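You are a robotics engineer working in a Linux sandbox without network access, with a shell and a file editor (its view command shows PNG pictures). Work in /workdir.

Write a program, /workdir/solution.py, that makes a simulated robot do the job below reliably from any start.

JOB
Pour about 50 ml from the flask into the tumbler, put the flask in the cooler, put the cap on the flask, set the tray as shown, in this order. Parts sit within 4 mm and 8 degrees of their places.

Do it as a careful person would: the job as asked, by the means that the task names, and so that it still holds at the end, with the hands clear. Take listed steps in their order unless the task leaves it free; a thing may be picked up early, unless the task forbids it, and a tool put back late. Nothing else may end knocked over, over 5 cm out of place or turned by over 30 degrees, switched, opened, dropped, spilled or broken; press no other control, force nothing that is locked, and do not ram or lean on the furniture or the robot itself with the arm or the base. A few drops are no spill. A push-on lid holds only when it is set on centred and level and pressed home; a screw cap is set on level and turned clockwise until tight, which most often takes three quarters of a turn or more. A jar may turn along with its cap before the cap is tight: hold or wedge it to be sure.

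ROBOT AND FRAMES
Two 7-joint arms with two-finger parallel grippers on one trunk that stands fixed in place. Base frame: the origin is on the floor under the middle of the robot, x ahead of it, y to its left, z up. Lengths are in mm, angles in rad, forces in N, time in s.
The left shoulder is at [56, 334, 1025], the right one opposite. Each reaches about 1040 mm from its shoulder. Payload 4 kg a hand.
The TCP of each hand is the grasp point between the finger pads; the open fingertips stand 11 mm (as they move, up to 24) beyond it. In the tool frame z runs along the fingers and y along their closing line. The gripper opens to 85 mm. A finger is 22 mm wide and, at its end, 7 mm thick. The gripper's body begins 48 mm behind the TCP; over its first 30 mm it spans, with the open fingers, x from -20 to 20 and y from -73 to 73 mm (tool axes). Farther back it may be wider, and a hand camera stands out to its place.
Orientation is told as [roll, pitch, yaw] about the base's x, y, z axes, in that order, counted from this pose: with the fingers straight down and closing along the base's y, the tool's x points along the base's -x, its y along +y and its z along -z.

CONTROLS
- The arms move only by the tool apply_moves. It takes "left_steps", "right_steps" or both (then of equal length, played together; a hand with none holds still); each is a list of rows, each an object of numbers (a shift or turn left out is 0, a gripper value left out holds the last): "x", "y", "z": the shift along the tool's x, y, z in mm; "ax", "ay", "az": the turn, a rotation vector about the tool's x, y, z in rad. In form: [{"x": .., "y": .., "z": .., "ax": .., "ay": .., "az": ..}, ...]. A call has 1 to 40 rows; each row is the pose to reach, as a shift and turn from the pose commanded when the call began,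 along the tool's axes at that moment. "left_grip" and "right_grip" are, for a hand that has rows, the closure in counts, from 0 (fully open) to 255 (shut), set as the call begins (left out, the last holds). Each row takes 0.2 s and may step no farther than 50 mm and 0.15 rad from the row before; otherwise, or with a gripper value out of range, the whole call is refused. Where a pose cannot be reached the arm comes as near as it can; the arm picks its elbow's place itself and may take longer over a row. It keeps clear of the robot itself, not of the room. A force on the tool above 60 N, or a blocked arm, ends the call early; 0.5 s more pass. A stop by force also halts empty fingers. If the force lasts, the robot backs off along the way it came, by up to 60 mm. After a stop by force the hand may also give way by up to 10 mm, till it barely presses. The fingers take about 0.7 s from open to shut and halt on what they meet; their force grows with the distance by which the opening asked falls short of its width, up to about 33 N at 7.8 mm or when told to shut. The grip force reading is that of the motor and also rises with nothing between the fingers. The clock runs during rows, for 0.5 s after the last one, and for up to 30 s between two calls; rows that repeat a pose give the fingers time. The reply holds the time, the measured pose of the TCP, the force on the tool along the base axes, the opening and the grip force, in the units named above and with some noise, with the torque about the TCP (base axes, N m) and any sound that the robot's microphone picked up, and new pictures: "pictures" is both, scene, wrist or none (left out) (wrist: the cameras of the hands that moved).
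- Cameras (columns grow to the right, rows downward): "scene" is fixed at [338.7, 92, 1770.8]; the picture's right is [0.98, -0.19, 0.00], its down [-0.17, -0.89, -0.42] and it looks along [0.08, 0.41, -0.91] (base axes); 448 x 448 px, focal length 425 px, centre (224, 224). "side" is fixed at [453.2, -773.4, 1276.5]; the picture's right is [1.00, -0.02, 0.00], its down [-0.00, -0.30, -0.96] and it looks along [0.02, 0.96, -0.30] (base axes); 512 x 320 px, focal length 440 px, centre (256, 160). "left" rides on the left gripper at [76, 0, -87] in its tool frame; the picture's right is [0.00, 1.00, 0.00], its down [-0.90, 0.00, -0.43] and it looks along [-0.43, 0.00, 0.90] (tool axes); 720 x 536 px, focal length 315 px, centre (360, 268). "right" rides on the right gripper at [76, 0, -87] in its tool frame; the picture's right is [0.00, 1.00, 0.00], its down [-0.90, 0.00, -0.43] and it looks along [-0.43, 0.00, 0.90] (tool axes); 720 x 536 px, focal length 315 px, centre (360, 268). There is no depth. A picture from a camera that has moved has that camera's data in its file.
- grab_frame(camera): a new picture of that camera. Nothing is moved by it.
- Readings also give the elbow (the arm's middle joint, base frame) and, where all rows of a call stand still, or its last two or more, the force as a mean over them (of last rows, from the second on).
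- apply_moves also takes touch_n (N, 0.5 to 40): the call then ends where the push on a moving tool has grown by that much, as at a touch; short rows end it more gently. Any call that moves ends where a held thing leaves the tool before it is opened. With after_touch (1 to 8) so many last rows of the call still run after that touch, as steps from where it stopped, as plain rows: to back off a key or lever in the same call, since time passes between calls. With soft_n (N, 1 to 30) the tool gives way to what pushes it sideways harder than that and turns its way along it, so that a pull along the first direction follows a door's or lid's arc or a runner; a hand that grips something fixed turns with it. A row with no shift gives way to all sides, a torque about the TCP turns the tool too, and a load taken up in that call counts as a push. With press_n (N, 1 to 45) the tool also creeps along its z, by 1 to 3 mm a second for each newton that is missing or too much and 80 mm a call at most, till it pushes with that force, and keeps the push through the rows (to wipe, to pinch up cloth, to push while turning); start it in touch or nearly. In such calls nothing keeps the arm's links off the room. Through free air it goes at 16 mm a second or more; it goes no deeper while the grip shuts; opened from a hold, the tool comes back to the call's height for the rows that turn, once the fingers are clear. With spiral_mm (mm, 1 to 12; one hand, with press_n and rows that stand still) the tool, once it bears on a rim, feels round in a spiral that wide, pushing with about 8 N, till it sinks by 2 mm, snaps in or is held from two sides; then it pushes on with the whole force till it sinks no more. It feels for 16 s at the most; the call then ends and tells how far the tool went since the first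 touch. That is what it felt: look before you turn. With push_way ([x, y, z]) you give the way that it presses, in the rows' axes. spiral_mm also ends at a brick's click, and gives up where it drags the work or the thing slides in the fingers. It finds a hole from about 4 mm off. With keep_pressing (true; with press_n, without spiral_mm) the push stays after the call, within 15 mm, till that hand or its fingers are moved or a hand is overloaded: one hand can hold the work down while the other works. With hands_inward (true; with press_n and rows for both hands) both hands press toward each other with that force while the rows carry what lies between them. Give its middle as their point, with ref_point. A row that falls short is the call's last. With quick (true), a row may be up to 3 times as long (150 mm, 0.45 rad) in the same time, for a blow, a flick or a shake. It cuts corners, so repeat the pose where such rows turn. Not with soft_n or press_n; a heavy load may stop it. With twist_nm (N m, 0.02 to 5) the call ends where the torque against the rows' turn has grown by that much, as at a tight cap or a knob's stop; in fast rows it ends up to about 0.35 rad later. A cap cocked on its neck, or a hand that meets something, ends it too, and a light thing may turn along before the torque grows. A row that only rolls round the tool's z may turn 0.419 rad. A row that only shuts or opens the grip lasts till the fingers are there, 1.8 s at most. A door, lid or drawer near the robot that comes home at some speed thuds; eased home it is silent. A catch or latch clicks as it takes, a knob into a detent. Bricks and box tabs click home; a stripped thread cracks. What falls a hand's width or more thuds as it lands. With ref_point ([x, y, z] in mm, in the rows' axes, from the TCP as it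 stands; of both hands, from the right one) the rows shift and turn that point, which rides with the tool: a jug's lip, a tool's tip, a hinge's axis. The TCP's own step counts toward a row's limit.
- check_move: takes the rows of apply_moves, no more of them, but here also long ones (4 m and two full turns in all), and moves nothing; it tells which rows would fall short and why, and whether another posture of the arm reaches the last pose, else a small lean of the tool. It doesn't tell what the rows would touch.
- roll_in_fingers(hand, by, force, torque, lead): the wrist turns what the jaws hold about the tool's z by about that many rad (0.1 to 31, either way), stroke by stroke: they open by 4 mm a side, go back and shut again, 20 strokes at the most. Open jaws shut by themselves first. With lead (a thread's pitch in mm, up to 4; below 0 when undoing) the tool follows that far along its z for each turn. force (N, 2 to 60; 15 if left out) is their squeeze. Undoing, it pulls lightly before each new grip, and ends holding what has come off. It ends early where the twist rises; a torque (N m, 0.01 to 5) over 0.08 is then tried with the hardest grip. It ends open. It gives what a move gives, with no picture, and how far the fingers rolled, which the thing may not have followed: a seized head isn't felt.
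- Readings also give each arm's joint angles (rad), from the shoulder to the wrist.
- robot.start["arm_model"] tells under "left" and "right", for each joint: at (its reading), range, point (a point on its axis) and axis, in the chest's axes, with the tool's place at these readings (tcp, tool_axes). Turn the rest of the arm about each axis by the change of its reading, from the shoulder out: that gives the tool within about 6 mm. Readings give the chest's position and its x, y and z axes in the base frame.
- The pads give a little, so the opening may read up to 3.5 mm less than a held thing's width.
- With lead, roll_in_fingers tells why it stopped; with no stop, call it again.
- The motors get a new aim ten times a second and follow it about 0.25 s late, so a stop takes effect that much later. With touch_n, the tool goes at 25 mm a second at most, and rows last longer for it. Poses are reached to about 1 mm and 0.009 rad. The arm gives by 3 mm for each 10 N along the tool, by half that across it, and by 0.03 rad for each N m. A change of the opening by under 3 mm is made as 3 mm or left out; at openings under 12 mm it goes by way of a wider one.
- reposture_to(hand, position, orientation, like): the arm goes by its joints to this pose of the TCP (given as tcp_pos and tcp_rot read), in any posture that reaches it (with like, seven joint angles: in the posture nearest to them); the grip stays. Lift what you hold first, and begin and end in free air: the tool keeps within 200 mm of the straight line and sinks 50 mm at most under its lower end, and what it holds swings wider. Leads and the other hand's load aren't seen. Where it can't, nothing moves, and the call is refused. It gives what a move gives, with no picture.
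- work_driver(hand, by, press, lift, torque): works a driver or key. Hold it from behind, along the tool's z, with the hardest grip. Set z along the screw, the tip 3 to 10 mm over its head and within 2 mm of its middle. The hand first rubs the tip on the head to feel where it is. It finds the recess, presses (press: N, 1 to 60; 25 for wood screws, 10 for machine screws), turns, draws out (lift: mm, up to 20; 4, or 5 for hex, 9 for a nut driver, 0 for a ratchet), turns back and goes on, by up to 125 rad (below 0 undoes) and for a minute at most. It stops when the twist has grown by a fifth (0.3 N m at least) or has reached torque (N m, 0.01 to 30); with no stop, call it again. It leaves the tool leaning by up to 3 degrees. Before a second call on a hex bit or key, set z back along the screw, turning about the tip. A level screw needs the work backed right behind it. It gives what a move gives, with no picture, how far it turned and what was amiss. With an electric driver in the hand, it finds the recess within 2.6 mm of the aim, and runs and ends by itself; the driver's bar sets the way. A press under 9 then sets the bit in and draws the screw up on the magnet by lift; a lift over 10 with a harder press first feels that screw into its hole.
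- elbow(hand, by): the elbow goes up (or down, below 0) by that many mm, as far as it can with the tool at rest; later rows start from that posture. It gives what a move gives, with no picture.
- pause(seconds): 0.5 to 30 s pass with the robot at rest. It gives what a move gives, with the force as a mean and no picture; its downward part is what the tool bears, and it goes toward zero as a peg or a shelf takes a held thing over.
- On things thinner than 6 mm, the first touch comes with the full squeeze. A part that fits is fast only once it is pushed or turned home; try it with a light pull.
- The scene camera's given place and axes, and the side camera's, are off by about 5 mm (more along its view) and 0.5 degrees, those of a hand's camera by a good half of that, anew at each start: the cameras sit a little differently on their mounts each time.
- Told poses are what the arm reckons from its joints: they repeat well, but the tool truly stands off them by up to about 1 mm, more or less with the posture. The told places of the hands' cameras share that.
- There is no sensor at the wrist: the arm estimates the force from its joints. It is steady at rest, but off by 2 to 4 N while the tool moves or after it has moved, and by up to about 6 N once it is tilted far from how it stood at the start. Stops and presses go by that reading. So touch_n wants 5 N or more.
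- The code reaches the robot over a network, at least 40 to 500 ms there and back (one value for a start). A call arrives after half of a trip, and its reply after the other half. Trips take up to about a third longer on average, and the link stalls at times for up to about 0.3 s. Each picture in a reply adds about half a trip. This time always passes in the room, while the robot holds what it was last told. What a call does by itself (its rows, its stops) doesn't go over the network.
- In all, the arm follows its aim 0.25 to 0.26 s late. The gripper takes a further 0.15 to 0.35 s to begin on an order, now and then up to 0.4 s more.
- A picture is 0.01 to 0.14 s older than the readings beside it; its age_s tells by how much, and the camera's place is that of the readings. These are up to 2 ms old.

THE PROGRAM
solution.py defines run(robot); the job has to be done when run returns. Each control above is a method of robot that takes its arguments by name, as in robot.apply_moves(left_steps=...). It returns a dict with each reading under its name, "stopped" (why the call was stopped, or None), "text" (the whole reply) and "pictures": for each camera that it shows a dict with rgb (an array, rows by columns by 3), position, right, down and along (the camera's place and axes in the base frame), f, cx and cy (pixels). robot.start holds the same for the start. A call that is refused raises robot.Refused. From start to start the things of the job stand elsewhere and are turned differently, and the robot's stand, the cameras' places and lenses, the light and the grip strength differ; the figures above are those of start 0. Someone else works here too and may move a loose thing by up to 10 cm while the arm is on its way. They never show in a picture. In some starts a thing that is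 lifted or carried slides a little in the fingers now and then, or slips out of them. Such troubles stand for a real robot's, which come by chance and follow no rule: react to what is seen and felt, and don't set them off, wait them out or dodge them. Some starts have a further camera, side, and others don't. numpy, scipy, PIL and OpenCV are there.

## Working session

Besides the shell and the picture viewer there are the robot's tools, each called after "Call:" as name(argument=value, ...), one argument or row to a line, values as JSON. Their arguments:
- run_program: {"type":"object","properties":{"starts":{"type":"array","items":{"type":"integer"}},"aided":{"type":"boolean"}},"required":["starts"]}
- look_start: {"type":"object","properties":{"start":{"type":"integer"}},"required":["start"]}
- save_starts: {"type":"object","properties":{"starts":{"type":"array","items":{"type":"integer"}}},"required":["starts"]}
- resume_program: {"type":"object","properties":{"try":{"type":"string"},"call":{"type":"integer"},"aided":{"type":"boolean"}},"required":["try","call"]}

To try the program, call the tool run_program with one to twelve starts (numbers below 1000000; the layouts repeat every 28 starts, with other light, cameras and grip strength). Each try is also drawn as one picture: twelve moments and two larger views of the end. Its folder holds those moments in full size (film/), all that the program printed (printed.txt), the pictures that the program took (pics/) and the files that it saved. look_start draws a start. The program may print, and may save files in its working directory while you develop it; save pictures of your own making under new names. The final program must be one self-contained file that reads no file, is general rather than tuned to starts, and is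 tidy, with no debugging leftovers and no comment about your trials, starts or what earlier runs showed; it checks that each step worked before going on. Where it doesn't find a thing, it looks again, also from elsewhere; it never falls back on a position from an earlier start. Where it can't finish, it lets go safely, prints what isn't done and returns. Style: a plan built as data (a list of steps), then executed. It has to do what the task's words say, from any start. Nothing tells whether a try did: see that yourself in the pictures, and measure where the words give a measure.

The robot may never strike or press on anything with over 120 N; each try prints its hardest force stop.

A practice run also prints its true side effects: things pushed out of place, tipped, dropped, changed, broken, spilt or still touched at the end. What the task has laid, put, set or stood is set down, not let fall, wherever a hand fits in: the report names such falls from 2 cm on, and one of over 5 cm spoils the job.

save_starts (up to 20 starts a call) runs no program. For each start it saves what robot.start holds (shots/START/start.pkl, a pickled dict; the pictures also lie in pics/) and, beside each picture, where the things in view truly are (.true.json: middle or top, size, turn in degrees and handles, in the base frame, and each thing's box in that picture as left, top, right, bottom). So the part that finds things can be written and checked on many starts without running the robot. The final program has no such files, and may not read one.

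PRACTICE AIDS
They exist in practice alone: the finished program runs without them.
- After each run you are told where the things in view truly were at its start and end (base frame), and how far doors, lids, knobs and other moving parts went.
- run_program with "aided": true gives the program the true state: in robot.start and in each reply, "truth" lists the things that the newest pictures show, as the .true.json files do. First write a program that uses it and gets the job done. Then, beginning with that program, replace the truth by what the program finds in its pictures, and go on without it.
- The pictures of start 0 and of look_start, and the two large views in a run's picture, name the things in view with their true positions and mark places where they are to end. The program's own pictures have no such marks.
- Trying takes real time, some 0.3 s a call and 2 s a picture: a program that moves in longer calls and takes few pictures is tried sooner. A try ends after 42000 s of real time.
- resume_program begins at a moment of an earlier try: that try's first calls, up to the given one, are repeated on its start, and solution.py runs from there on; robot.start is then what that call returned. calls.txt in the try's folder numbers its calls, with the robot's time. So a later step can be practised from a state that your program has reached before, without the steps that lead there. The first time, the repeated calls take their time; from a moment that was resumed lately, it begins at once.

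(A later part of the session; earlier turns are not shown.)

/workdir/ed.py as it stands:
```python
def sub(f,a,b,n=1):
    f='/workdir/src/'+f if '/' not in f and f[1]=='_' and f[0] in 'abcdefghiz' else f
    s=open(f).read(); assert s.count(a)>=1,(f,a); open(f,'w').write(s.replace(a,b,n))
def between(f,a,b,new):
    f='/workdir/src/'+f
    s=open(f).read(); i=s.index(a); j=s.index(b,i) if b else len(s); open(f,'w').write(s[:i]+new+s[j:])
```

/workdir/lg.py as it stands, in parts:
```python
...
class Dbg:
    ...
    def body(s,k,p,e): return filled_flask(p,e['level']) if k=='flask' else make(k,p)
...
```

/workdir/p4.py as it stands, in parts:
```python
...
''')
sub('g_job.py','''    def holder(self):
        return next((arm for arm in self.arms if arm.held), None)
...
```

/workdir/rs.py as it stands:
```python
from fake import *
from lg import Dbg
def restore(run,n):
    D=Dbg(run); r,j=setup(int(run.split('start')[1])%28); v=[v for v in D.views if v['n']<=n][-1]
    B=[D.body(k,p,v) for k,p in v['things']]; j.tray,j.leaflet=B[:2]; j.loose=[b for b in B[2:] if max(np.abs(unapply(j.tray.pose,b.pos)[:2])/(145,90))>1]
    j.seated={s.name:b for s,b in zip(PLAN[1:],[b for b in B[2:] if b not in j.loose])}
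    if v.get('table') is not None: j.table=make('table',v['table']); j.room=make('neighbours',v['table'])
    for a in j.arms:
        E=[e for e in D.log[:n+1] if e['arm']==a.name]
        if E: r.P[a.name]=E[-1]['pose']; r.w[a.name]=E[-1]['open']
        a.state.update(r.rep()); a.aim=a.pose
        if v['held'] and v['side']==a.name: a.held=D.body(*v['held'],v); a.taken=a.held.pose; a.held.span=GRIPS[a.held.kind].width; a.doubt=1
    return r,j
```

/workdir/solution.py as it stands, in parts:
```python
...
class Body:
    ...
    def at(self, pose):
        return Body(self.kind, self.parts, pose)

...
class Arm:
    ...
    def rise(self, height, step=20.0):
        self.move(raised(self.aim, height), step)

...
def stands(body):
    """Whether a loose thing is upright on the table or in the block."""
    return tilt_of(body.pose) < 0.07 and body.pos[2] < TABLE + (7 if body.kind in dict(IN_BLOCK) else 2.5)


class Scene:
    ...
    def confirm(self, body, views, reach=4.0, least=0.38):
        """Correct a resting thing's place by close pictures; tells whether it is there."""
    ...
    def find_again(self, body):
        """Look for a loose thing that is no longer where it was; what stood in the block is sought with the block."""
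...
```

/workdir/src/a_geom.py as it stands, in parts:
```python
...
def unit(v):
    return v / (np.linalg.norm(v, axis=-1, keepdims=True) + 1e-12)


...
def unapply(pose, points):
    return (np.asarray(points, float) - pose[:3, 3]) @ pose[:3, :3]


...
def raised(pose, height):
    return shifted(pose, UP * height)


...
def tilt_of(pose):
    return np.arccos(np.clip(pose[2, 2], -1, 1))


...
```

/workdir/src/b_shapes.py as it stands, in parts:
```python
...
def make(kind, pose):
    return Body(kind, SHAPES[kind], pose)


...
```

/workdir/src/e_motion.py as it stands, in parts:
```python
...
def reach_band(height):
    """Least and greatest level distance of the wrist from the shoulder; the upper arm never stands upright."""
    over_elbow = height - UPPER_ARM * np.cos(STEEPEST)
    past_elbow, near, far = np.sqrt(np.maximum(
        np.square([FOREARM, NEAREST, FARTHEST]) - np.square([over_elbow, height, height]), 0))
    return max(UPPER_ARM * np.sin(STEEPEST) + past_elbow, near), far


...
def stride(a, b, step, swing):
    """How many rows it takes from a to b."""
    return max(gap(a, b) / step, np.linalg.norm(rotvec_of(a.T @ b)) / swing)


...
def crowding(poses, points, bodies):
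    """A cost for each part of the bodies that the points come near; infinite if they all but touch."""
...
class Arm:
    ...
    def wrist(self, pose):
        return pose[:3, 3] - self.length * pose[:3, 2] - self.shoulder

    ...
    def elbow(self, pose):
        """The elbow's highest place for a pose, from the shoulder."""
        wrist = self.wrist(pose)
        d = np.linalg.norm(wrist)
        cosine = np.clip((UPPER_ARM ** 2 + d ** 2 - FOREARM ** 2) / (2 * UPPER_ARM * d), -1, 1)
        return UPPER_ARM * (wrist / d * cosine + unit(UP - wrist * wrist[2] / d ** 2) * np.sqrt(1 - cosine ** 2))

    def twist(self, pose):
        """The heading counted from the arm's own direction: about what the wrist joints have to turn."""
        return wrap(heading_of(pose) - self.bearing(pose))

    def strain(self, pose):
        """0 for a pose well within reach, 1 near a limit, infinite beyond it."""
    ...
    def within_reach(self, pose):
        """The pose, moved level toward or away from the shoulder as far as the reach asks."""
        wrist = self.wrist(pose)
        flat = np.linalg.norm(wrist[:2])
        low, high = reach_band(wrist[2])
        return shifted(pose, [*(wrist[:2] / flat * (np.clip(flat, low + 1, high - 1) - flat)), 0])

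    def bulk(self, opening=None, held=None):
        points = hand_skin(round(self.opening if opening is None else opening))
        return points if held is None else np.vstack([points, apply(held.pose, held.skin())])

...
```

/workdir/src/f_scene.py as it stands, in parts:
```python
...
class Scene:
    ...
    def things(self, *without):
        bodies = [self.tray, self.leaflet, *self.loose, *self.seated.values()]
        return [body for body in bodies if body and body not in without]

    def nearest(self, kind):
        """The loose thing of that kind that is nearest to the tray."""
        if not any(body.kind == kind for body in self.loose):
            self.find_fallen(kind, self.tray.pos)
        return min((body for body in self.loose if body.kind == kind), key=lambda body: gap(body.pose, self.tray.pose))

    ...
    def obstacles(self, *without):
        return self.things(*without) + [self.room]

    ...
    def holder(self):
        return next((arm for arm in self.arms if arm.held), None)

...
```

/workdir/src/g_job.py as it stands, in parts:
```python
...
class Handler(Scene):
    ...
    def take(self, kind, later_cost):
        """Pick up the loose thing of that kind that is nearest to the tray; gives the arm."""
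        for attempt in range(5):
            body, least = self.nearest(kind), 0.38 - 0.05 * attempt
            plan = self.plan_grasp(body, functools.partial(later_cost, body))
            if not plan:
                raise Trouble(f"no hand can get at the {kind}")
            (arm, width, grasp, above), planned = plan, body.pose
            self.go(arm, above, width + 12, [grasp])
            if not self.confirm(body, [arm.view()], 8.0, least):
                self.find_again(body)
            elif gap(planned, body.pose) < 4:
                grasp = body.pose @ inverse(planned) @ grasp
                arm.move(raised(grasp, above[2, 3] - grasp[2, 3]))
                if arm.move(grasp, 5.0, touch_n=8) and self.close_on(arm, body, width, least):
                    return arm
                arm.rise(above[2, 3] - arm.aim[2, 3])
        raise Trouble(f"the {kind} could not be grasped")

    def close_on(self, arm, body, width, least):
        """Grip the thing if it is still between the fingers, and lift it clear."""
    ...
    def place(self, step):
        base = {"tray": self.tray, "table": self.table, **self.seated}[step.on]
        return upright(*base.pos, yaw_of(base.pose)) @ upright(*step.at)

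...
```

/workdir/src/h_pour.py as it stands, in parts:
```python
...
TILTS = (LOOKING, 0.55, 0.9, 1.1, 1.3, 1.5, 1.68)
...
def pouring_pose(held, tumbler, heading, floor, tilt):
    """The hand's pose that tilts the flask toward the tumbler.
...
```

```bash
cd /workdir && head -12 runs/015_start35/printed.txt; python3 lg.py 015_start35 38 125 | grep -v check_move | cut -c1-170
```

```text
level 71.80769187604574 [-1.6  0.7 73.9] 0.5867097645019026
tumbler level 13.0 contrast 0.01
poured 0.0 of 153.1
juice into the tumbler: there is no room to pour; trying again
juice into the tumbler: there is no room to pour; trying again
level 73.86130251927284 [-3.2  4.8 57.6] 0.5123599288754483
tumbler level 40.5 contrast 0.55
poured 51.0 of 101.3
cap on the flask: the hand did not arrive (drop 151); trying again
fallen cap [ 587.2 -245.6  754.5] tilt 63
fallen cap [ 586.4 -248.   755.7] tilt 78
fallen cap [ 589.4 -245.8  754. ] tilt 50
39 r rest/travel   [ 575.4 -427.5  951. ] w85.1 F[-4.2, 2.5, -3.2] 
40 r rest/go_home reposture_to {'hand': 'right', 'position': [596.6916246895254, -517.3584981015448, 1005.3313977752599], 'orientation': [0.5088696947633042, 0.7673633518
41 r rest/go_home reposture_to {'hand': 'right', 'position': [570.0165036601734, -607.1681346054469, 1128.1997468143718], 'orientation': [0.9282924839362425, 0.5687784435
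42 r rest/go_home reposture_to {'hand': 'right', 'position': [570.2332419696037, -607.2098547855367, 1128.5591647691588], 'orientation': [-7.081622949089983e-05, 1.041590
43 r rest/go_home reposture_to {'hand': 'right', 'position': [542.6242443879161, -592.1002071722128, 1091.5517350339214], 'orientation': [-7.696054977213151e-05, 0.521621
44 r rest/go_home reposture_to {'hand': 'right', 'position': [456.56259641119584, -545.0789031344979, 1126.1544578721325], 'orientation': [-0.0001007783868303136, 0.00165
46 r go/travel  {'right_grip': 2} [ 609.4 -268.3  870.4] w85.1 F[-3.9, 3.1, 0.0] 
47 r gauge_flask/look view[11]
48 r travel/lift_elbow elbow {'hand': 'right', 'by': 115.20984912923268} [ 609.4 -269.3  870.4] w85.1 F[-4.1, 3.6, -0.4] 
50 r go/travel  {'right_grip': 70} [ 722.  -352.   913.2] w62.5 F[-3.0, 3.2, 0.2] 
51 r take_flask/take view[12] flask 0.50 [ 1.5 -0.9 -0. ] 0.6d
52 r take/move   [ 723.6 -351.2  913.3] w62.5 F[-2.7, 4.3, -0.2] 
53 r take/move  {'touch_n': 8} [ 723.9 -350.9  817.5] w62.5 F[-3.0, 3.1, 0.7] 
54 r close_on/grip  {'right_grip': 254} [ 723.5 -351.1  818.3] w48.1 F[-3.4, 3.4, 0.6] 
55 r rise/move   [ 723.4 -351.1  835.9] w48.1 F[-3.2, 3.9, -0.2] 
56 r close_on/watch view[13]
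58 r go/travel   [ 483.  -475.4  905.3] w48.1 F[-4.4, 1.8, -2.0] 
59 r aim_flask/watch view[14] tumbler 0.76 [-1.  -0.1 -0. ] 0.0d
60 r pour/dip   [ 549.2 -457.6  830.3] w48.1 F[-0.6, 0.2, -0.1] 
61 r pour/dip   [ 550.6 -456.6  852.7] w48.1 F[-3.2, 1.0, 0.0] 
62 r pour/dip   [ 485.1 -474.8  920.5] w48.1 F[-3.6, 3.7, -2.8] 
64 r go/travel   [ 722.7 -351.5  858.7] w48.1 F[-3.6, 2.7, -0.6] 
65 r seat/watch view[15]
66 r seat/move   [ 722.8 -351.6  858.3] w48.1 F[-3.6, 2.6, -0.8] 
67 r seat/move  {'touch_n': 6} [ 722.1 -351.2  841.3] w48.1 F[-3.8, 2.6, -1.2] 
68 r seat/watch view[16]
69 r seat/move   [ 722.4 -351.3  841.4] w48.1 F[-3.6, 2.7, -1.7] 
70 r seat/move  {'touch_n': 6} [ 722.4 -351.9  823.9] w48.1 F[-3.3, 3.3, -1.6] 
71 r seat/watch view[17]
72 r release/grip  {'right_grip': 82} [ 722.5 -351.5  823.6] w57.4 F[-2.9, 2.5, -0.2] 
73 r release/move   [ 722.5 -351.1  919.7] w57.4 F[-2.5, 1.5, -1.0] 
74 r travel/lift_elbow elbow {'hand': 'right', 'by': 243.5068475397502} [ 722.5 -351.3  919.5] w57.4 F[-3.9, 2.4, 1.2] 
76 r rest/travel   [ 692.8 -350.9  979.5] w57.4 F[-3.9, 2.9, -1.6] 
77 r travel/lift_elbow elbow {'hand': 'right', 'by': 206.15630210974746} [ 692.9 -351.   979.5] w57.4 F[-4.2, 3.3, -0.6] 
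79 r rest/travel   [ 662.9 -350.9 1039.5] w57.4 F[-3.0, 2.4, -1.5] 
80 r travel/lift_elbow elbow {'hand': 'right', 'by': 197.08514830552872} [ 663.  -351.1 1039.5] w57.4 F[-2.3, 2.8, -1.7] 
82 r rest/travel   [ 632.6 -351.4 1099.1] w57.4 F[-4.3, 3.9, -0.5] 
83 r rest/go_home reposture_to {'hand': 'right', 'position': [621.8915099312588, -509.61315647118033, 965.6105901415182], 'orientation': [-0.25422657513995794, 0.58620047
84 r rest/go_home reposture_to {'hand': 'right', 'position': [603.4737016609974, -571.1726467145074, 981.8992746307327], 'orientation': [-0.5718381037859428, 0.4577102287
85 r rest/go_home reposture_to {'hand': 'right', 'position': [569.8656578742422, -607.3852940091359, 1128.1514253081039], 'orientation': [-0.9386820324741347, 0.546275943
86 r rest/go_home reposture_to {'hand': 'right', 'position': [570.0741682221916, -607.1743734647009, 1128.2913860966585], 'orientation': [-0.6517136338416474, 0.882776984
87 r rest/go_home reposture_to {'hand': 'right', 'position': [570.2332419696037, -607.2098547855367, 1128.5591647691588], 'orientation': [-7.081622949089983e-05, 1.041590
88 r rest/go_home reposture_to {'hand': 'right', 'position': [542.6242443879161, -592.1002071722128, 1091.5517350339214], 'orientation': [-7.696054977213151e-05, 0.521621
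89 r rest/go_home reposture_to {'hand': 'right', 'position': [456.56259641119584, -545.0789031344979, 1126.1544578721325], 'orientation': [-0.0001007783868303136, 0.00165
91 r go/travel  {'right_grip': 2} [ 645.9 -442.   895.5] w84.4 F[-3.0, 0.4, -2.0] 
92 r gauge_flask/look view[18]
93 r travel/lift_elbow elbow {'hand': 'right', 'by': 31.74895363190376} [ 646.6 -441.7  895.2] w84.4 F[-3.5, 0.2, -1.4] 
95 r go/travel  {'right_grip': 2} [ 608.9 -270.2  863.1] w84.4 F[-3.4, 2.9, -0.2] 
96 r gauge_flask/look view[19]
97 r travel/lift_elbow elbow {'hand': 'right', 'by': 122.91597725925703} [ 609.2 -270.6  863.1] w84.4 F[-4.0, 2.3, -1.8] 
99 r rest/travel   [ 579.1 -270.6  950.1] w84.4 F[-3.5, 3.5, -2.1] 
100 r rest/go_home reposture_to {'hand': 'right', 'position': [611.1642915246243, -435.30946030453265, 992.0132798384406], 'orientation': [-0.5432739322515225, 0.66991001
101 r rest/go_home reposture_to {'hand': 'right', 'position': [570.0310413736903, -607.6508297055291, 1128.617262993287], 'orientation': [-0.9664162531600582, 0.476944239
102 r rest/go_home reposture_to {'hand': 'right', 'position': [570.2332419696037, -607.2098547855367, 1128.5591647691588], 'orientation': [-7.081622949089983e-05, 1.04159
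103 r rest/go_home reposture_to {'hand': 'right', 'position': [542.6242443879161, -592.1002071722128, 1091.5517350339214], 'orientation': [-7.696054977213151e-05, 0.52162
104 r rest/go_home reposture_to {'hand': 'right', 'position': [456.56259641119584, -545.0789031344979, 1126.1544578721325], 'orientation': [-0.0001007783868303136, 0.0016
106 r go/travel  {'right_grip': 70} [ 719.1 -347.7  912.8] w61.0 F[-4.1, 2.4, 0.2] 
107 r take_flask/take view[20] flask 0.46 [ 2.8 -1.4 -0. ] 0.5d
108 r take/move   [ 722.5 -349.8  913.3] w61.0 F[-3.0, 0.7, -0.5] 
109 r take/move  {'touch_n': 8} [ 722.2 -349.4  817.7] w61.0 F[-3.4, 2.7, -0.1] 
110 r close_on/grip  {'right_grip': 254} [ 722.  -349.3  818. ] w48.1 F[-3.4, 2.7, 0.0] 
111 r rise/move   [ 722.1 -349.6  836.1] w48.1 F[-4.2, 4.5, -1.7] 
112 r close_on/watch view[21]
113 r travel/lift_elbow elbow {'hand': 'right', 'by': 78.12410954857683} [ 722.3 -349.6  836. ] w48.1 F[-1.6, 2.5, -2.7] 
115 r go/travel   [ 482.9 -475.1  906.8] w48.1 F[-5.9, 0.4, -3.5] 
116 r aim_flask/watch view[22] tumbler 0.73 [ 1.7 -0.2 -0. ] 0.0d
117 r travel/lift_elbow elbow {'hand': 'right', 'by': 34.63272166836532} [ 482.9 -474.9  906.5] w48.1 F[-4.1, 2.4, -2.7] 
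119 r go/travel   [697.8 -87.  882. ] w48.1 F[-5.1, 3.8, -2.6] 
120 r seat/watch view[23] tray 0.66 [-0.   0.7 -0.2] 0.1d
121 r seat/move   [699.  -85.8 881.3] w48.1 F[-4.8, 4.1, -2.2] 
122 r seat/move  {'touch_n': 6} [698.6 -85.7 865.1] w48.1 F[-5.8, 3.0, -2.5] 
123 r seat/watch view[24] tray 0.71 [ 0.3 -0.5 -0.1] 0.0d
124 r seat/move   [698.6 -86.8 864.8] w48.1 F[-5.0, 3.2, -2.6] 
```

```bash
cd /workdir && python3 - <<'E'
from rs import *
r,j=restore('015_start35',62); arm=j.holder(); D=Dbg('015_start35')
for name,pose in (('before',j.nearest('tumbler').pose),('after',[f for f in D.fits if f['views']==[14] and f['kind']=='tumbler'][0]['after'])):
    t=make('tumbler',pose); obs=j.obstacles(j.nearest('tumbler'))+[t]; pts=arm.bulk(50,arm.held)
    for h in np.arange(24)*np.pi/12:
        for fl in (22,45):
            P=[pouring_pose(arm.held,t,h,fl,x) for x in TILTS]; s=[arm.strain(p) for p in P]
            c=crowding(P+[raised(P[0],z) for z in range(50,180,25)],pts,obs)
            if c<np.inf and sum(np.isinf(s))<3: print(name,'%.0f'%np.degrees(h),fl,np.round(s,2).tolist(),'%.2f'%c, [(round(np.linalg.norm(arm.wrist(p)[:2])),np.round(reach_band(arm.wrist(p)[2])).tolist(),round(arm.twist(p),2)) for p,k in zip(P,s) if k>1.2])
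print('--- 69')
r,j=restore('015_start69',460); b=j.nearest('picks'); print(unapply(j.tray.pose,b.pos),[(o.kind,unapply(j.tray.pose,o.pos).round().tolist(),round(np.degrees(tilt_of(o.pose)))) for o in j.things()])
E
```

```text
before 0 22 [0.6, 0.18, 0.0, 0.0, 0.0, 0.4, inf] 1.90 [(704, [283.0, 711.0], np.float64(0.16))]
before 0 45 [0.6, 0.14, 0.0, 0.0, 0.0, 0.4, inf] 0.52 [(704, [283.0, 711.0], np.float64(0.16))]
before 15 22 [0.0, 0.0, 0.0, 0.0, 0.0, 0.25, 1.0] 2.20 []
before 15 45 [0.0, 0.0, 0.0, 0.0, 0.0, 0.25, 1.0] 0.55 []
before 195 45 [inf, inf, 1.3, 1.26, 1.22, 1.16, 1.11] 0.60 [(848, [256.0, 701.0], np.float64(-2.85)), (747, [273.0, 695.0], np.float64(-2.8)), (615, [262.0, 697.0], np.float64(-2.73)), (563, [258.0, 701.0], np.float64(-2.69)), (512, [270.0, 706.0], np.float64(-2.64))]
before 210 22 [inf, inf, 1.08, 1.03, 0.96, 0.89, 0.82] 3.26 [(818, [256.0, 701.0], np.float64(-2.68)), (724, [261.0, 697.0], np.float64(-2.61))]
before 210 45 [inf, inf, 1.08, 1.03, 0.96, 0.89, 0.82] 1.55 [(818, [256.0, 701.0], np.float64(-2.68)), (724, [273.0, 695.0], np.float64(-2.61))]
before 330 22 [0.33, 0.09, 0.0, 0.0, 0.0, 0.34, inf] 2.94 [(700, [283.0, 711.0], np.float64(-0.26))]
before 330 45 [0.33, 0.05, 0.0, 0.0, 0.0, 0.34, inf] 1.56 [(700, [283.0, 711.0], np.float64(-0.26))]
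before 345 22 [inf, 0.23, 0.0, 0.0, 0.0, 0.43, inf] 1.90 [(244, [256.0, 701.0], np.float64(-0.14)), (706, [283.0, 711.0], np.float64(-0.05))]
before 345 45 [inf, 0.19, 0.0, 0.0, 0.0, 0.43, inf] 0.52 [(244, [256.0, 701.0], np.float64(-0.14)), (706, [283.0, 711.0], np.float64(-0.05))]
after 0 22 [inf, 0.18, 0.0, 0.0, 0.0, 0.39, inf] 1.90 [(256, [256.0, 701.0], np.float64(0.45)), (703, [283.0, 711.0], np.float64(0.16))]
after 0 45 [inf, 0.14, 0.0, 0.0, 0.0, 0.39, inf] 0.52 [(256, [256.0, 701.0], np.float64(0.45)), (703, [283.0, 711.0], np.float64(0.16))]
after 15 22 [0.0, 0.0, 0.0, 0.0, 0.0, 0.25, 0.99] 2.21 []
after 15 45 [0.0, 0.0, 0.0, 0.0, 0.0, 0.25, 0.99] 0.55 []
after 195 45 [inf, inf, 1.3, 1.26, 1.22, 1.16, 1.11] 0.60 [(847, [256.0, 701.0], np.float64(-2.85)), (746, [273.0, 695.0], np.float64(-2.8)), (614, [262.0, 697.0], np.float64(-2.73)), (562, [258.0, 701.0], np.float64(-2.69)), (511, [270.0, 706.0], np.float64(-2.64))]
after 210 22 [inf, inf, 1.08, 1.03, 0.96, 0.89, 0.82] 3.24 [(817, [256.0, 701.0], np.float64(-2.68)), (723, [261.0, 697.0], np.float64(-2.61))]
after 210 45 [inf, inf, 1.08, 1.03, 0.96, 0.89, 0.82] 1.56 [(817, [256.0, 701.0], np.float64(-2.68)), (723, [273.0, 695.0], np.float64(-2.61))]
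after 330 22 [0.35, 0.09, 0.0, 0.0, 0.0, 0.33, inf] 2.94 [(699, [283.0, 711.0], np.float64(-0.26))]
after 330 45 [0.35, 0.05, 0.0, 0.0, 0.0, 0.33, inf] 1.56 [(699, [283.0, 711.0], np.float64(-0.26))]
after 345 22 [inf, 0.24, 0.0, 0.0, 0.0, 0.42, inf] 1.90 [(243, [256.0, 701.0], np.float64(-0.14)), (705, [283.0, 711.0], np.float64(-0.05))]
after 345 45 [inf, 0.19, 0.0, 0.0, 0.0, 0.42, inf] 0.52 [(243, [256.0, 701.0], np.float64(-0.14)), (705, [283.0, 711.0], np.float64(-0.05))]
--- 69
[296.4  44.3  -0.1] [('tray', [0.0, 0.0, 0.0], 0), ('leaflet', [10.0, 117.0, -0.0], 0), ('block', [-291.0, -85.0, -0.0], 0), ('handle', [-309.0, -85.0, 5.0], 0), ('stirrer', [-269.0, -108.0, 5.0], 0), ('stirrer', [-269.0, -61.0, 5.0], 0), ('cup', [-399.0, -6.0, -0.0], 0), ('saucer', [-299.0, 134.0, -0.0], 0), ('tumbler', [363.0, -78.0, -0.0], 0), ('picks', [296.0, 44.0, -0.0], 0), ('cap', [99.0, 72.0, 43.0], 91), ('saucer', [-90.0, 44.0, 40.0], 125), ('lid', [97.0, -37.0, 39.0], 0), ('flask', [52.0, 40.0, 8.0], 0), ('pot', [100.0, -40.0, 8.0], 0)]
```

```bash
cd /workdir && python3 - <<'E'
from ed import *
between('e_motion.py','    def strain(self, pose):','    def within_reach(','''    def strain(self, pose):
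        """0 for a pose well within reach, 1 near a limit, 3 in the small reserve beyond it, and else infinite."""
        wrist = self.wrist(pose)
        flat = np.linalg.norm(wrist[:2])
        low, high = reach_band(wrist[2])
        if not low - 8 <= flat <= high + 8 or any(stride(pose, other, 15, 0.3) < 1 for other in self.shunned):
            return np.inf
        bend = np.arccos(np.clip(unit(wrist - self.elbow(pose)) @ pose[:3, 2], -1, 1))
        twist, bearing = abs(self.twist(pose)), abs(self.bearing(pose))
        excess = max(bend - 2.0, twist - 2.85, bearing - 2.3)
        if excess > 0 or not low <= flat <= high:
            return 3.0 if excess < 0.04 else np.inf
        return max(0, 1 - (high - flat) / 60, 0.6 - (flat - low) / 80, (bend - 1.55) / 0.4, 0.7 - 1.5 * bend,
                   (twist - 1.3) / 1.1, (bearing - 1.6) / 0.6)

''')
E
python3 - <<'E'
from lg import *
D=Dbg('015_start60'); L=D.log
n0=D.views[127]['n']; 
for e in L[n0+20:n0+200]:
    by=[x for x in e['by'] if x not in('play','follow','call','view','<module>')][-2:]
    if e['control']=='check_move' or 'rest' in by or 'go_home' in by or 'look' in by or 'travel' in by: continue
    T=[(t['centre'],t['tilt']) for t in e['truth'] or [] if t['name']=='drink stirrer' and t['centre'][1]<250]
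    o=''
    if e['control']=='grab_frame':
        i=[k for k,v in enumerate(D.views) if v['n']==e['n']]; o=f'view{i}'
        for f in D.fits:
            if f['views']==i: o+=f" {f['kind']} {f['s']:.2f} {make(f['kind'],f['after']).middle}"
    print(e['n'],'/'.join(by),o or (e['pose'][:3,3].round(1).tolist(),round(180-np.degrees(tilt_of(e['pose']))),e['open'],str(e['extra'].get('stopped',''))[:40],e['extra'].get('heard','')),T if not o else '')
E
```

```text
623 take/move ([608.0, 110.3, 766.5], 10, 24.0, '', '') [([620.0, 150.0, 745.0], 88)]
624 take/close_on view[134] stirrer 0.73 [619.7 150.1 744.7] 
625 close_on/grip ([608.2, 110.2, 767.0], 10, 12.8, '', '') [([620.0, 150.0, 745.0], 88)]
626 rise/move ([608.0, 109.9, 811.7], 10, 12.8, '', '') [([619.0, 150.0, 790.0], 88)]
627 close_on/watch view[135] stirrer 0.79 [619.2 149.8 790.5] stirrer 0.80 [619.3 149.8 790.6] 
630 seat/watch view[136] tray 0.90 [665.6 -54.8 759.9] stirrer 0.73 [683.5 -14.7 850.8] stirrer 0.71 [682.5 -14.1 851.9] 
631 seat/move ([666.5, -3.2, 893.3], 77, 12.8, '', '') [([682.0, -14.0, 850.0], 2)]
632 seat/move ([666.8, -3.0, 875.4], 77, 12.8, '', '') [([682.0, -14.0, 833.0], 2)]
633 seat/watch view[137] tray 0.88 [665.6 -54.8 760.3] stirrer 0.78 [683.  -14.1 833.1] stirrer 0.65 [682.9 -14.1 832. ] 
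634 seat/move ([665.3, -2.9, 875.7], 77, 12.8, '', '') [([681.0, -14.0, 833.0], 1)]
635 seat/move ([666.2, -3.1, 844.4], 77, 12.8, 'stopped in row 26 (left hand): the force', '') [([682.0, -14.0, 802.0], 1)]
636 seat/watch view[138] stirrer 0.68 [685.2 -16.3 802.2] stirrer 0.69 [683.4 -15.  802.4] 
637 release/grip ([666.0, -2.3, 844.4], 77, 20.4, '', '') [([684.0, -13.0, 802.0], 4)]
638 release/move ([665.6, -2.9, 877.4], 77, 20.4, '', '') [([684.0, -13.0, 802.0], 4)]
639 carry_out/put view[139] tray 0.89 [665.5 -54.8 760.1] stirrer 0.84 [686.3 -14.4 801.3] 
650 fetch/take view[140] stirrer 0.72 [685.6 -13.7 801.3] 
651 take/move ([688.5, -13.3, 894.9], 18, 24.8, '', '') [([684.0, -13.0, 802.0], 4)]
652 take/move ([688.1, -13.3, 861.3], 18, 24.8, '', '') [([684.0, -13.0, 802.0], 4)]
653 take/close_on view[141] stirrer 0.68 [685.3 -13.6 801.3] 
654 close_on/grip ([688.1, -13.3, 861.8], 18, 12.8, '', '') [([684.0, -13.0, 802.0], 3)]
655 rise/move ([688.5, -13.0, 906.8], 18, 12.8, '', '') [([684.0, -12.0, 847.0], 3)]
656 close_on/watch view[142] stirrer 0.74 [685.2 -12.6 846.7] stirrer 0.69 [686.1 -12.3 846.6] 
659 seat/watch view[143] tray 0.90 [664.7 -55.  759.8] stirrer 0.77 [682.1 -14.4 850.8] stirrer 0.78 [682.1 -14.5 850.7] 
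660 seat/move ([681.9, -15.5, 911.0], 21, 12.8, '', '') [([680.0, -14.0, 851.0], 0)]
661 seat/move ([681.9, -15.9, 892.3], 21, 12.8, '', '') [([681.0, -14.0, 832.0], 0)]
662 seat/watch view[144] tray 0.90 [664.5 -55.1 759.9] stirrer 0.74 [681.1 -14.6 832.3] stirrer 0.72 [681.3 -14.5 833. ] 
663 seat/move ([681.9, -15.8, 893.0], 22, 12.8, '', '') [([681.0, -14.0, 833.0], 0)]
664 seat/move ([682.4, -15.7, 861.9], 21, 12.8, 'stopped in row 25 (right hand): the forc', '') [([682.0, -14.0, 802.0], 0)]
665 seat/watch view[145] stirrer 0.69 [682.8 -14.8 801.9] stirrer 0.64 [682.4 -14.5 801.9] 
666 release/grip ([682.5, -15.6, 861.8], 21, 20.4, '', '') [([682.0, -14.0, 802.0], 0)]
667 release/move ([682.1, -15.6, 895.8], 21, 20.4, '', '') [([682.0, -14.0, 802.0], 0)]
668 carry_out/put view[146] tray 0.91 [664.6 -55.4 759.6] stirrer 0.75 [682.6 -14.5 800.9] 
674 fetch/take view[147] stirrer 0.76 [650.3 268.5 798.2] 
675 take/move ([650.1, 268.7, 889.6], 0, 24.4, '', '') [([682.0, -14.0, 802.0], 0)]
676 take/move ([650.3, 268.3, 856.0], 0, 24.4, '', '') [([682.0, -14.0, 802.0], 0)]
677 take/close_on view[148] stirrer 0.74 [650.4 268.7 798.2] 
678 close_on/grip ([650.4, 268.3, 856.4], 0, 12.8, '', '') [([682.0, -14.0, 802.0], 0)]
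679 rise/move ([650.3, 268.5, 901.4], 0, 12.8, '', '') [([682.0, -14.0, 802.0], 0)]
680 close_on/watch view[149] stirrer 0.74 [650.4 268.5 843.5] stirrer 0.74 [650.4 268.5 843.5] 
685 rise/move ([619.6, -14.0, 1040.1], 1, 0.0, '', '') [([682.0, -14.0, 802.0], 0), ([648.0, -65.0, 753.0], 88)]
710 fetch/take view[156] stirrer 0.65 [648.9 -64.  755.9] 
711 take/move ([636.9, -77.1, 815.4], 19, 18.8, '', '') [([682.0, -14.0, 802.0], 0), ([648.0, -65.0, 753.0], 88)]
712 take/move ([636.4, -76.8, 781.2], 19, 18.8, '', '') [([682.0, -14.0, 802.0], 0), ([648.0, -65.0, 753.0], 88)]
713 take/close_on view[157] stirrer 0.67 [649.7 -63.2 755.8] 
714 close_on/grip ([636.6, -76.8, 782.0], 19, 0.0, '', '') [([682.0, -14.0, 802.0], 0), ([648.0, -64.0, 753.0], 88)]
715 close_on/grip ([636.5, -76.8, 781.9], 19, 18.8, '', '') [([682.0, -14.0, 802.0], 0), ([653.0, -69.0, 753.0], 88)]
716 rise/move ([636.8, -76.4, 814.9], 19, 18.8, '', '') [([682.0, -14.0, 802.0], 0), ([653.0, -69.0, 753.0], 88)]
719 fetch/take view[158] stirrer 0.35 [650.2 -63.1 755.8] 
720 take/move ([637.9, -76.6, 812.3], 20, 18.8, '', '') [([682.0, -14.0, 802.0], 0), ([653.0, -69.0, 753.0], 88)]
721 take/move ([636.8, -76.6, 779.3], 20, 18.8, '', '') [([682.0, -14.0, 802.0], 0), ([652.0, -69.0, 753.0], 88)]
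722 take/close_on view[159] stirrer 0.35 [648.7 -62.8 755.9] 
723 close_on/grip ([637.4, -76.3, 781.4], 20, 0.0, '', '') [([682.0, -14.0, 802.0], 0), ([648.0, -64.0, 753.0], 88)]
724 close_on/grip ([636.5, -76.1, 779.6], 20, 18.8, '', '') [([682.0, -14.0, 802.0], 0), ([650.0, -66.0, 753.0], 88)]
725 rise/move ([637.0, -76.7, 812.8], 20, 18.8, '', '') [([682.0, -14.0, 802.0], 0), ([650.0, -66.0, 753.0], 88)]
728 fetch/take view[160] stirrer 0.43 [649.8 -63.9 755.9] 
729 take/move ([637.7, -76.7, 814.6], 19, 18.8, '', '') [([682.0, -14.0, 802.0], 0), ([650.0, -66.0, 753.0], 88)]
730 take/move ([637.2, -76.8, 781.0], 19, 18.8, '', '') [([682.0, -14.0, 802.0], 0), ([650.0, -66.0, 753.0], 88)]
731 take/close_on view[161] stirrer 0.55 [651.3 -64.9 755.9] 
732 close_on/grip ([637.4, -76.7, 782.0], 19, 0.0, '', '') [([682.0, -14.0, 802.0], 0), ([647.0, -64.0, 753.0], 88)]
733 close_on/grip ([637.4, -76.8, 780.6], 19, 18.8, '', '') [([682.0, -14.0, 802.0], 0), ([646.0, -63.0, 753.0], 88)]
734 rise/move ([637.8, -76.2, 815.4], 19, 18.8, '', '') [([682.0, -14.0, 802.0], 0), ([646.0, -63.0, 753.0], 88)]
737 fetch/take view[162] stirrer 0.38 [649.9 -64.1 755.9] 
738 take/move ([637.6, -78.4, 813.0], 19, 18.8, '', '') [([682.0, -14.0, 802.0], 0), ([646.0, -63.0, 753.0], 88)]
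739 take/move ([637.0, -77.9, 779.4], 19, 18.8, '', '') [([682.0, -14.0, 802.0], 0), ([646.0, -63.0, 753.0], 88)]
740 take/close_on view[163] stirrer 0.43 [648.3 -64.  756. ] 
741 close_on/grip ([637.8, -77.8, 781.5], 19, 0.0, '', '') [([682.0, -14.0, 802.0], 0), ([649.0, -65.0, 753.0], 88)]
742 close_on/grip ([637.6, -77.7, 779.3], 19, 18.8, '', '') [([682.0, -14.0, 802.0], 0), ([647.0, -63.0, 753.0], 88)]
743 rise/move ([637.3, -77.7, 812.7], 20, 18.8, '', '') [([682.0, -14.0, 802.0], 0), ([647.0, -63.0, 753.0], 88)]
746 fetch/take view[164] stirrer 0.40 [648.2 -63.9 756. ] 
747 take/move ([636.5, -77.2, 814.8], 19, 18.8, '', '') [([682.0, -14.0, 802.0], 0), ([647.0, -63.0, 753.0], 88)]
748 take/move ([635.9, -76.8, 780.4], 19, 18.8, '', '') [([682.0, -14.0, 802.0], 0), ([647.0, -63.0, 753.0], 88)]
749 take/close_on view[165] stirrer 0.41 [648.3 -64.8 756. ] 
750 close_on/grip ([636.3, -76.6, 782.0], 19, 0.0, '', '') [([682.0, -14.0, 802.0], 0), ([650.0, -66.0, 753.0], 88)]
751 close_on/grip ([636.0, -76.9, 781.6], 19, 18.8, '', '') [([682.0, -14.0, 802.0], 0), ([654.0, -70.0, 753.0], 88)]
752 rise/move ([636.4, -77.2, 814.8], 19, 18.8, '', '') [([682.0, -14.0, 802.0], 0), ([649.0, -65.0, 753.0], 88)]
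755 fetch/take view[166] stirrer 0.46 [649.  -64.9 756. ] 
756 take/move ([637.0, -77.9, 814.5], 20, 18.8, '', '') [([682.0, -14.0, 802.0], 0), ([649.0, -65.0, 753.0], 88)]
757 take/move ([636.6, -77.7, 781.2], 20, 18.8, '', '') [([682.0, -14.0, 802.0], 0), ([649.0, -65.0, 753.0], 88)]
758 take/close_on view[167] stirrer 0.68 [648.6 -65.1 756. ] 
759 close_on/grip ([636.7, -77.8, 782.0], 20, 0.0, '', '') [([682.0, -14.0, 802.0], 0), ([649.0, -65.0, 753.0], 88)]
760 close_on/grip ([636.6, -77.8, 781.9], 20, 18.8, '', '') [([682.0, -14.0, 802.0], 0), ([655.0, -71.0, 753.0], 88)]
761 rise/move ([637.1, -78.1, 814.7], 20, 18.8, '', '') [([682.0, -14.0, 802.0], 0), ([655.0, -71.0, 753.0], 88)]
764 fetch/take view[168] stirrer 0.30 [649.4 -65.8 756.1] 
788 fetch/take view[175] stirrer 0.66 [655.2 -70.4 755.3] 
789 take/move ([628.8, -98.8, 814.6], 10, 24.8, '', '') [([682.0, -14.0, 802.0], 0), ([655.0, -71.0, 753.0], 88)]
790 take/move ([629.4, -99.3, 780.5], 10, 24.8, '', '') [([682.0, -14.0, 802.0], 0), ([655.0, -71.0, 753.0], 88)]
791 take/close_on view[176] stirrer 0.66 [655.6 -69.9 755.2] 
792 close_on/grip ([630.4, -99.1, 784.2], 10, 0.0, '', '') [([682.0, -14.0, 802.0], 0), ([656.0, -71.0, 754.0], 90)]
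793 close_on/grip ([630.4, -99.1, 784.3], 10, 24.0, '', '') [([682.0, -14.0, 802.0], 0), ([653.0, -68.0, 753.0], 88)]
794 rise/move ([629.0, -98.8, 813.4], 10, 24.0, '', '') [([682.0, -14.0, 802.0], 0), ([653.0, -68.0, 753.0], 88)]
797 fetch/take view[177] stirrer 0.51 [653.7 -68.  755.2] 
798 take/move ([627.1, -96.4, 813.6], 10, 24.0, '', '') [([682.0, -14.0, 802.0], 0), ([653.0, -68.0, 753.0], 88)]
799 take/move ([627.0, -96.9, 780.3], 10, 24.0, '', '') [([682.0, -14.0, 802.0], 0), ([653.0, -68.0, 753.0], 88)]
800 take/close_on view[178] stirrer 0.66 [653.4 -66.8 755.2] 
801 close_on/grip ([628.0, -96.3, 784.0], 10, 0.0, '', '') [([682.0, -14.0, 802.0], 0), ([653.0, -67.0, 754.0], 90)]
802 close_on/grip ([628.0, -96.3, 784.2], 10, 24.0, '', '') [([682.0, -14.0, 802.0], 0), ([653.0, -67.0, 753.0], 88)]
```

```bash
cd /workdir && python3 - <<'E'
from ed import *
sub('g_job.py','''        return self.confirm(body, [view], least=0.3) and \\
            np.linalg.norm(body.middle - body.at(self.place(step)).middle) < 3.5
''','''        seen = self.confirm(body, [view], least=0.3)
        return seen and np.linalg.norm(body.middle - body.at(self.place(step)).middle) < max(3.5, 0.06 * body.height)
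''')
sub('g_job.py','''                arm.rise(above[2, 3] - arm.aim[2, 3])
''','''                arm.rise(above[2, 3] - arm.aim[2, 3])
                if not stands(body):
                    self.find_again(body)
''')
E
python3 fake.py 8 11 12 16 19 21 & python3 fake.py 22 23 25 26 27 9; wait; cat src/*.py t_dbg.py t_run.py > solution.py; python3 -c "import solution"
```

```text
8 33s 1390rows r45:1.4 r45:0.6 r0:0.3 r0:1.1 r11:1.3 r0:0.0 r0:0.0 r0:0.2 r0:0.0 r11:0.9 r20:0.1 r29:0.1 r17:0.0 
22 42s 1498rows r45:1.1 r45:0.3 r0:0.3 l0:1.1 l11:0.9 l40:0.1 r0:0.0 r0:0.2 r20:0.0 r11:0.9 l0:0.6 l0:0.1 l17:0.3 
11 26s 1409rows r45:1.5 r45:0.6 r0:0.3 r0:1.1 r0:1.1 r11:0.0 r0:0.0 r11:0.4 r0:0.0 r11:0.9 r29:0.1 r29:0.1 r17:0.0 
23 37s 1421rows r45:1.2 r45:0.3 r0:0.3 l11:0.9 l0:1.1 l40:0.1 r0:0.0 r20:0.1 r0:0.0 r11:0.9 r29:0.1 l20:0.0 l21:0.4 
12 40s 1473rows r53:0.9 r53:0.1 r11:0.6 l11:1.0 l20:1.1 l20:0.0 r11:0.0 r0:0.2 r0:0.0 r11:0.9 l20:0.0 l0:0.6 l21:0.8 
25 38s 1355rows r45:0.9 r45:0.2 r0:0.3 l11:1.0 l0:1.1 l20:0.0 r0:0.0 r0:0.2 r0:0.0 r20:0.7 r29:0.1 l0:0.5 l21:0.7 
16 30s 1381rows l37:1.1 l37:0.1 l11:0.3 l0:1.1 l0:1.3 l0:0.0 l0:0.0 l0:0.3 l0:0.0 l11:1.4 l0:0.0 l0:0.0 l17:0.0 
26 37s 1389rows r45:0.9 r45:0.1 r11:0.6 l11:1.0 l20:1.0 l11:0.0 r11:0.0 r0:0.2 r0:0.0 r29:0.4 r40:0.1 l0:0.4 l21:0.6 
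19 34s 1413rows r37:1.1 r37:0.5 r0:0.3 r0:1.1 r11:1.3 r0:0.0 r0:0.0 r11:0.4 r0:0.0 r11:0.9 r29:0.1 r29:0.1 r17:0.0 
27 42s 1361rows r45:0.9 r45:0.2 r11:0.4 l11:1.0 l0:1.1 l20:0.0 r0:0.0 r0:0.2 r0:0.0 r20:0.7 r29:0.1 l0:0.7 l21:0.1 
21 45s 1326rows r53:1.0 r53:0.1 r0:0.3 l11:1.0 l0:1.1 l20:0.0 r0:0.0 r0:0.2 r11:0.0 r29:0.5 l20:0.0 r29:0.1 l21:0.2 
9 38s 1371rows r37:1.4 r37:0.2 r0:0.3 r0:1.1 r0:1.1 r52:0.1 r0:0.0 r0:0.2 r0:0.0 r11:1.0 r20:0.1 r20:0.1 r17:0.0 
```

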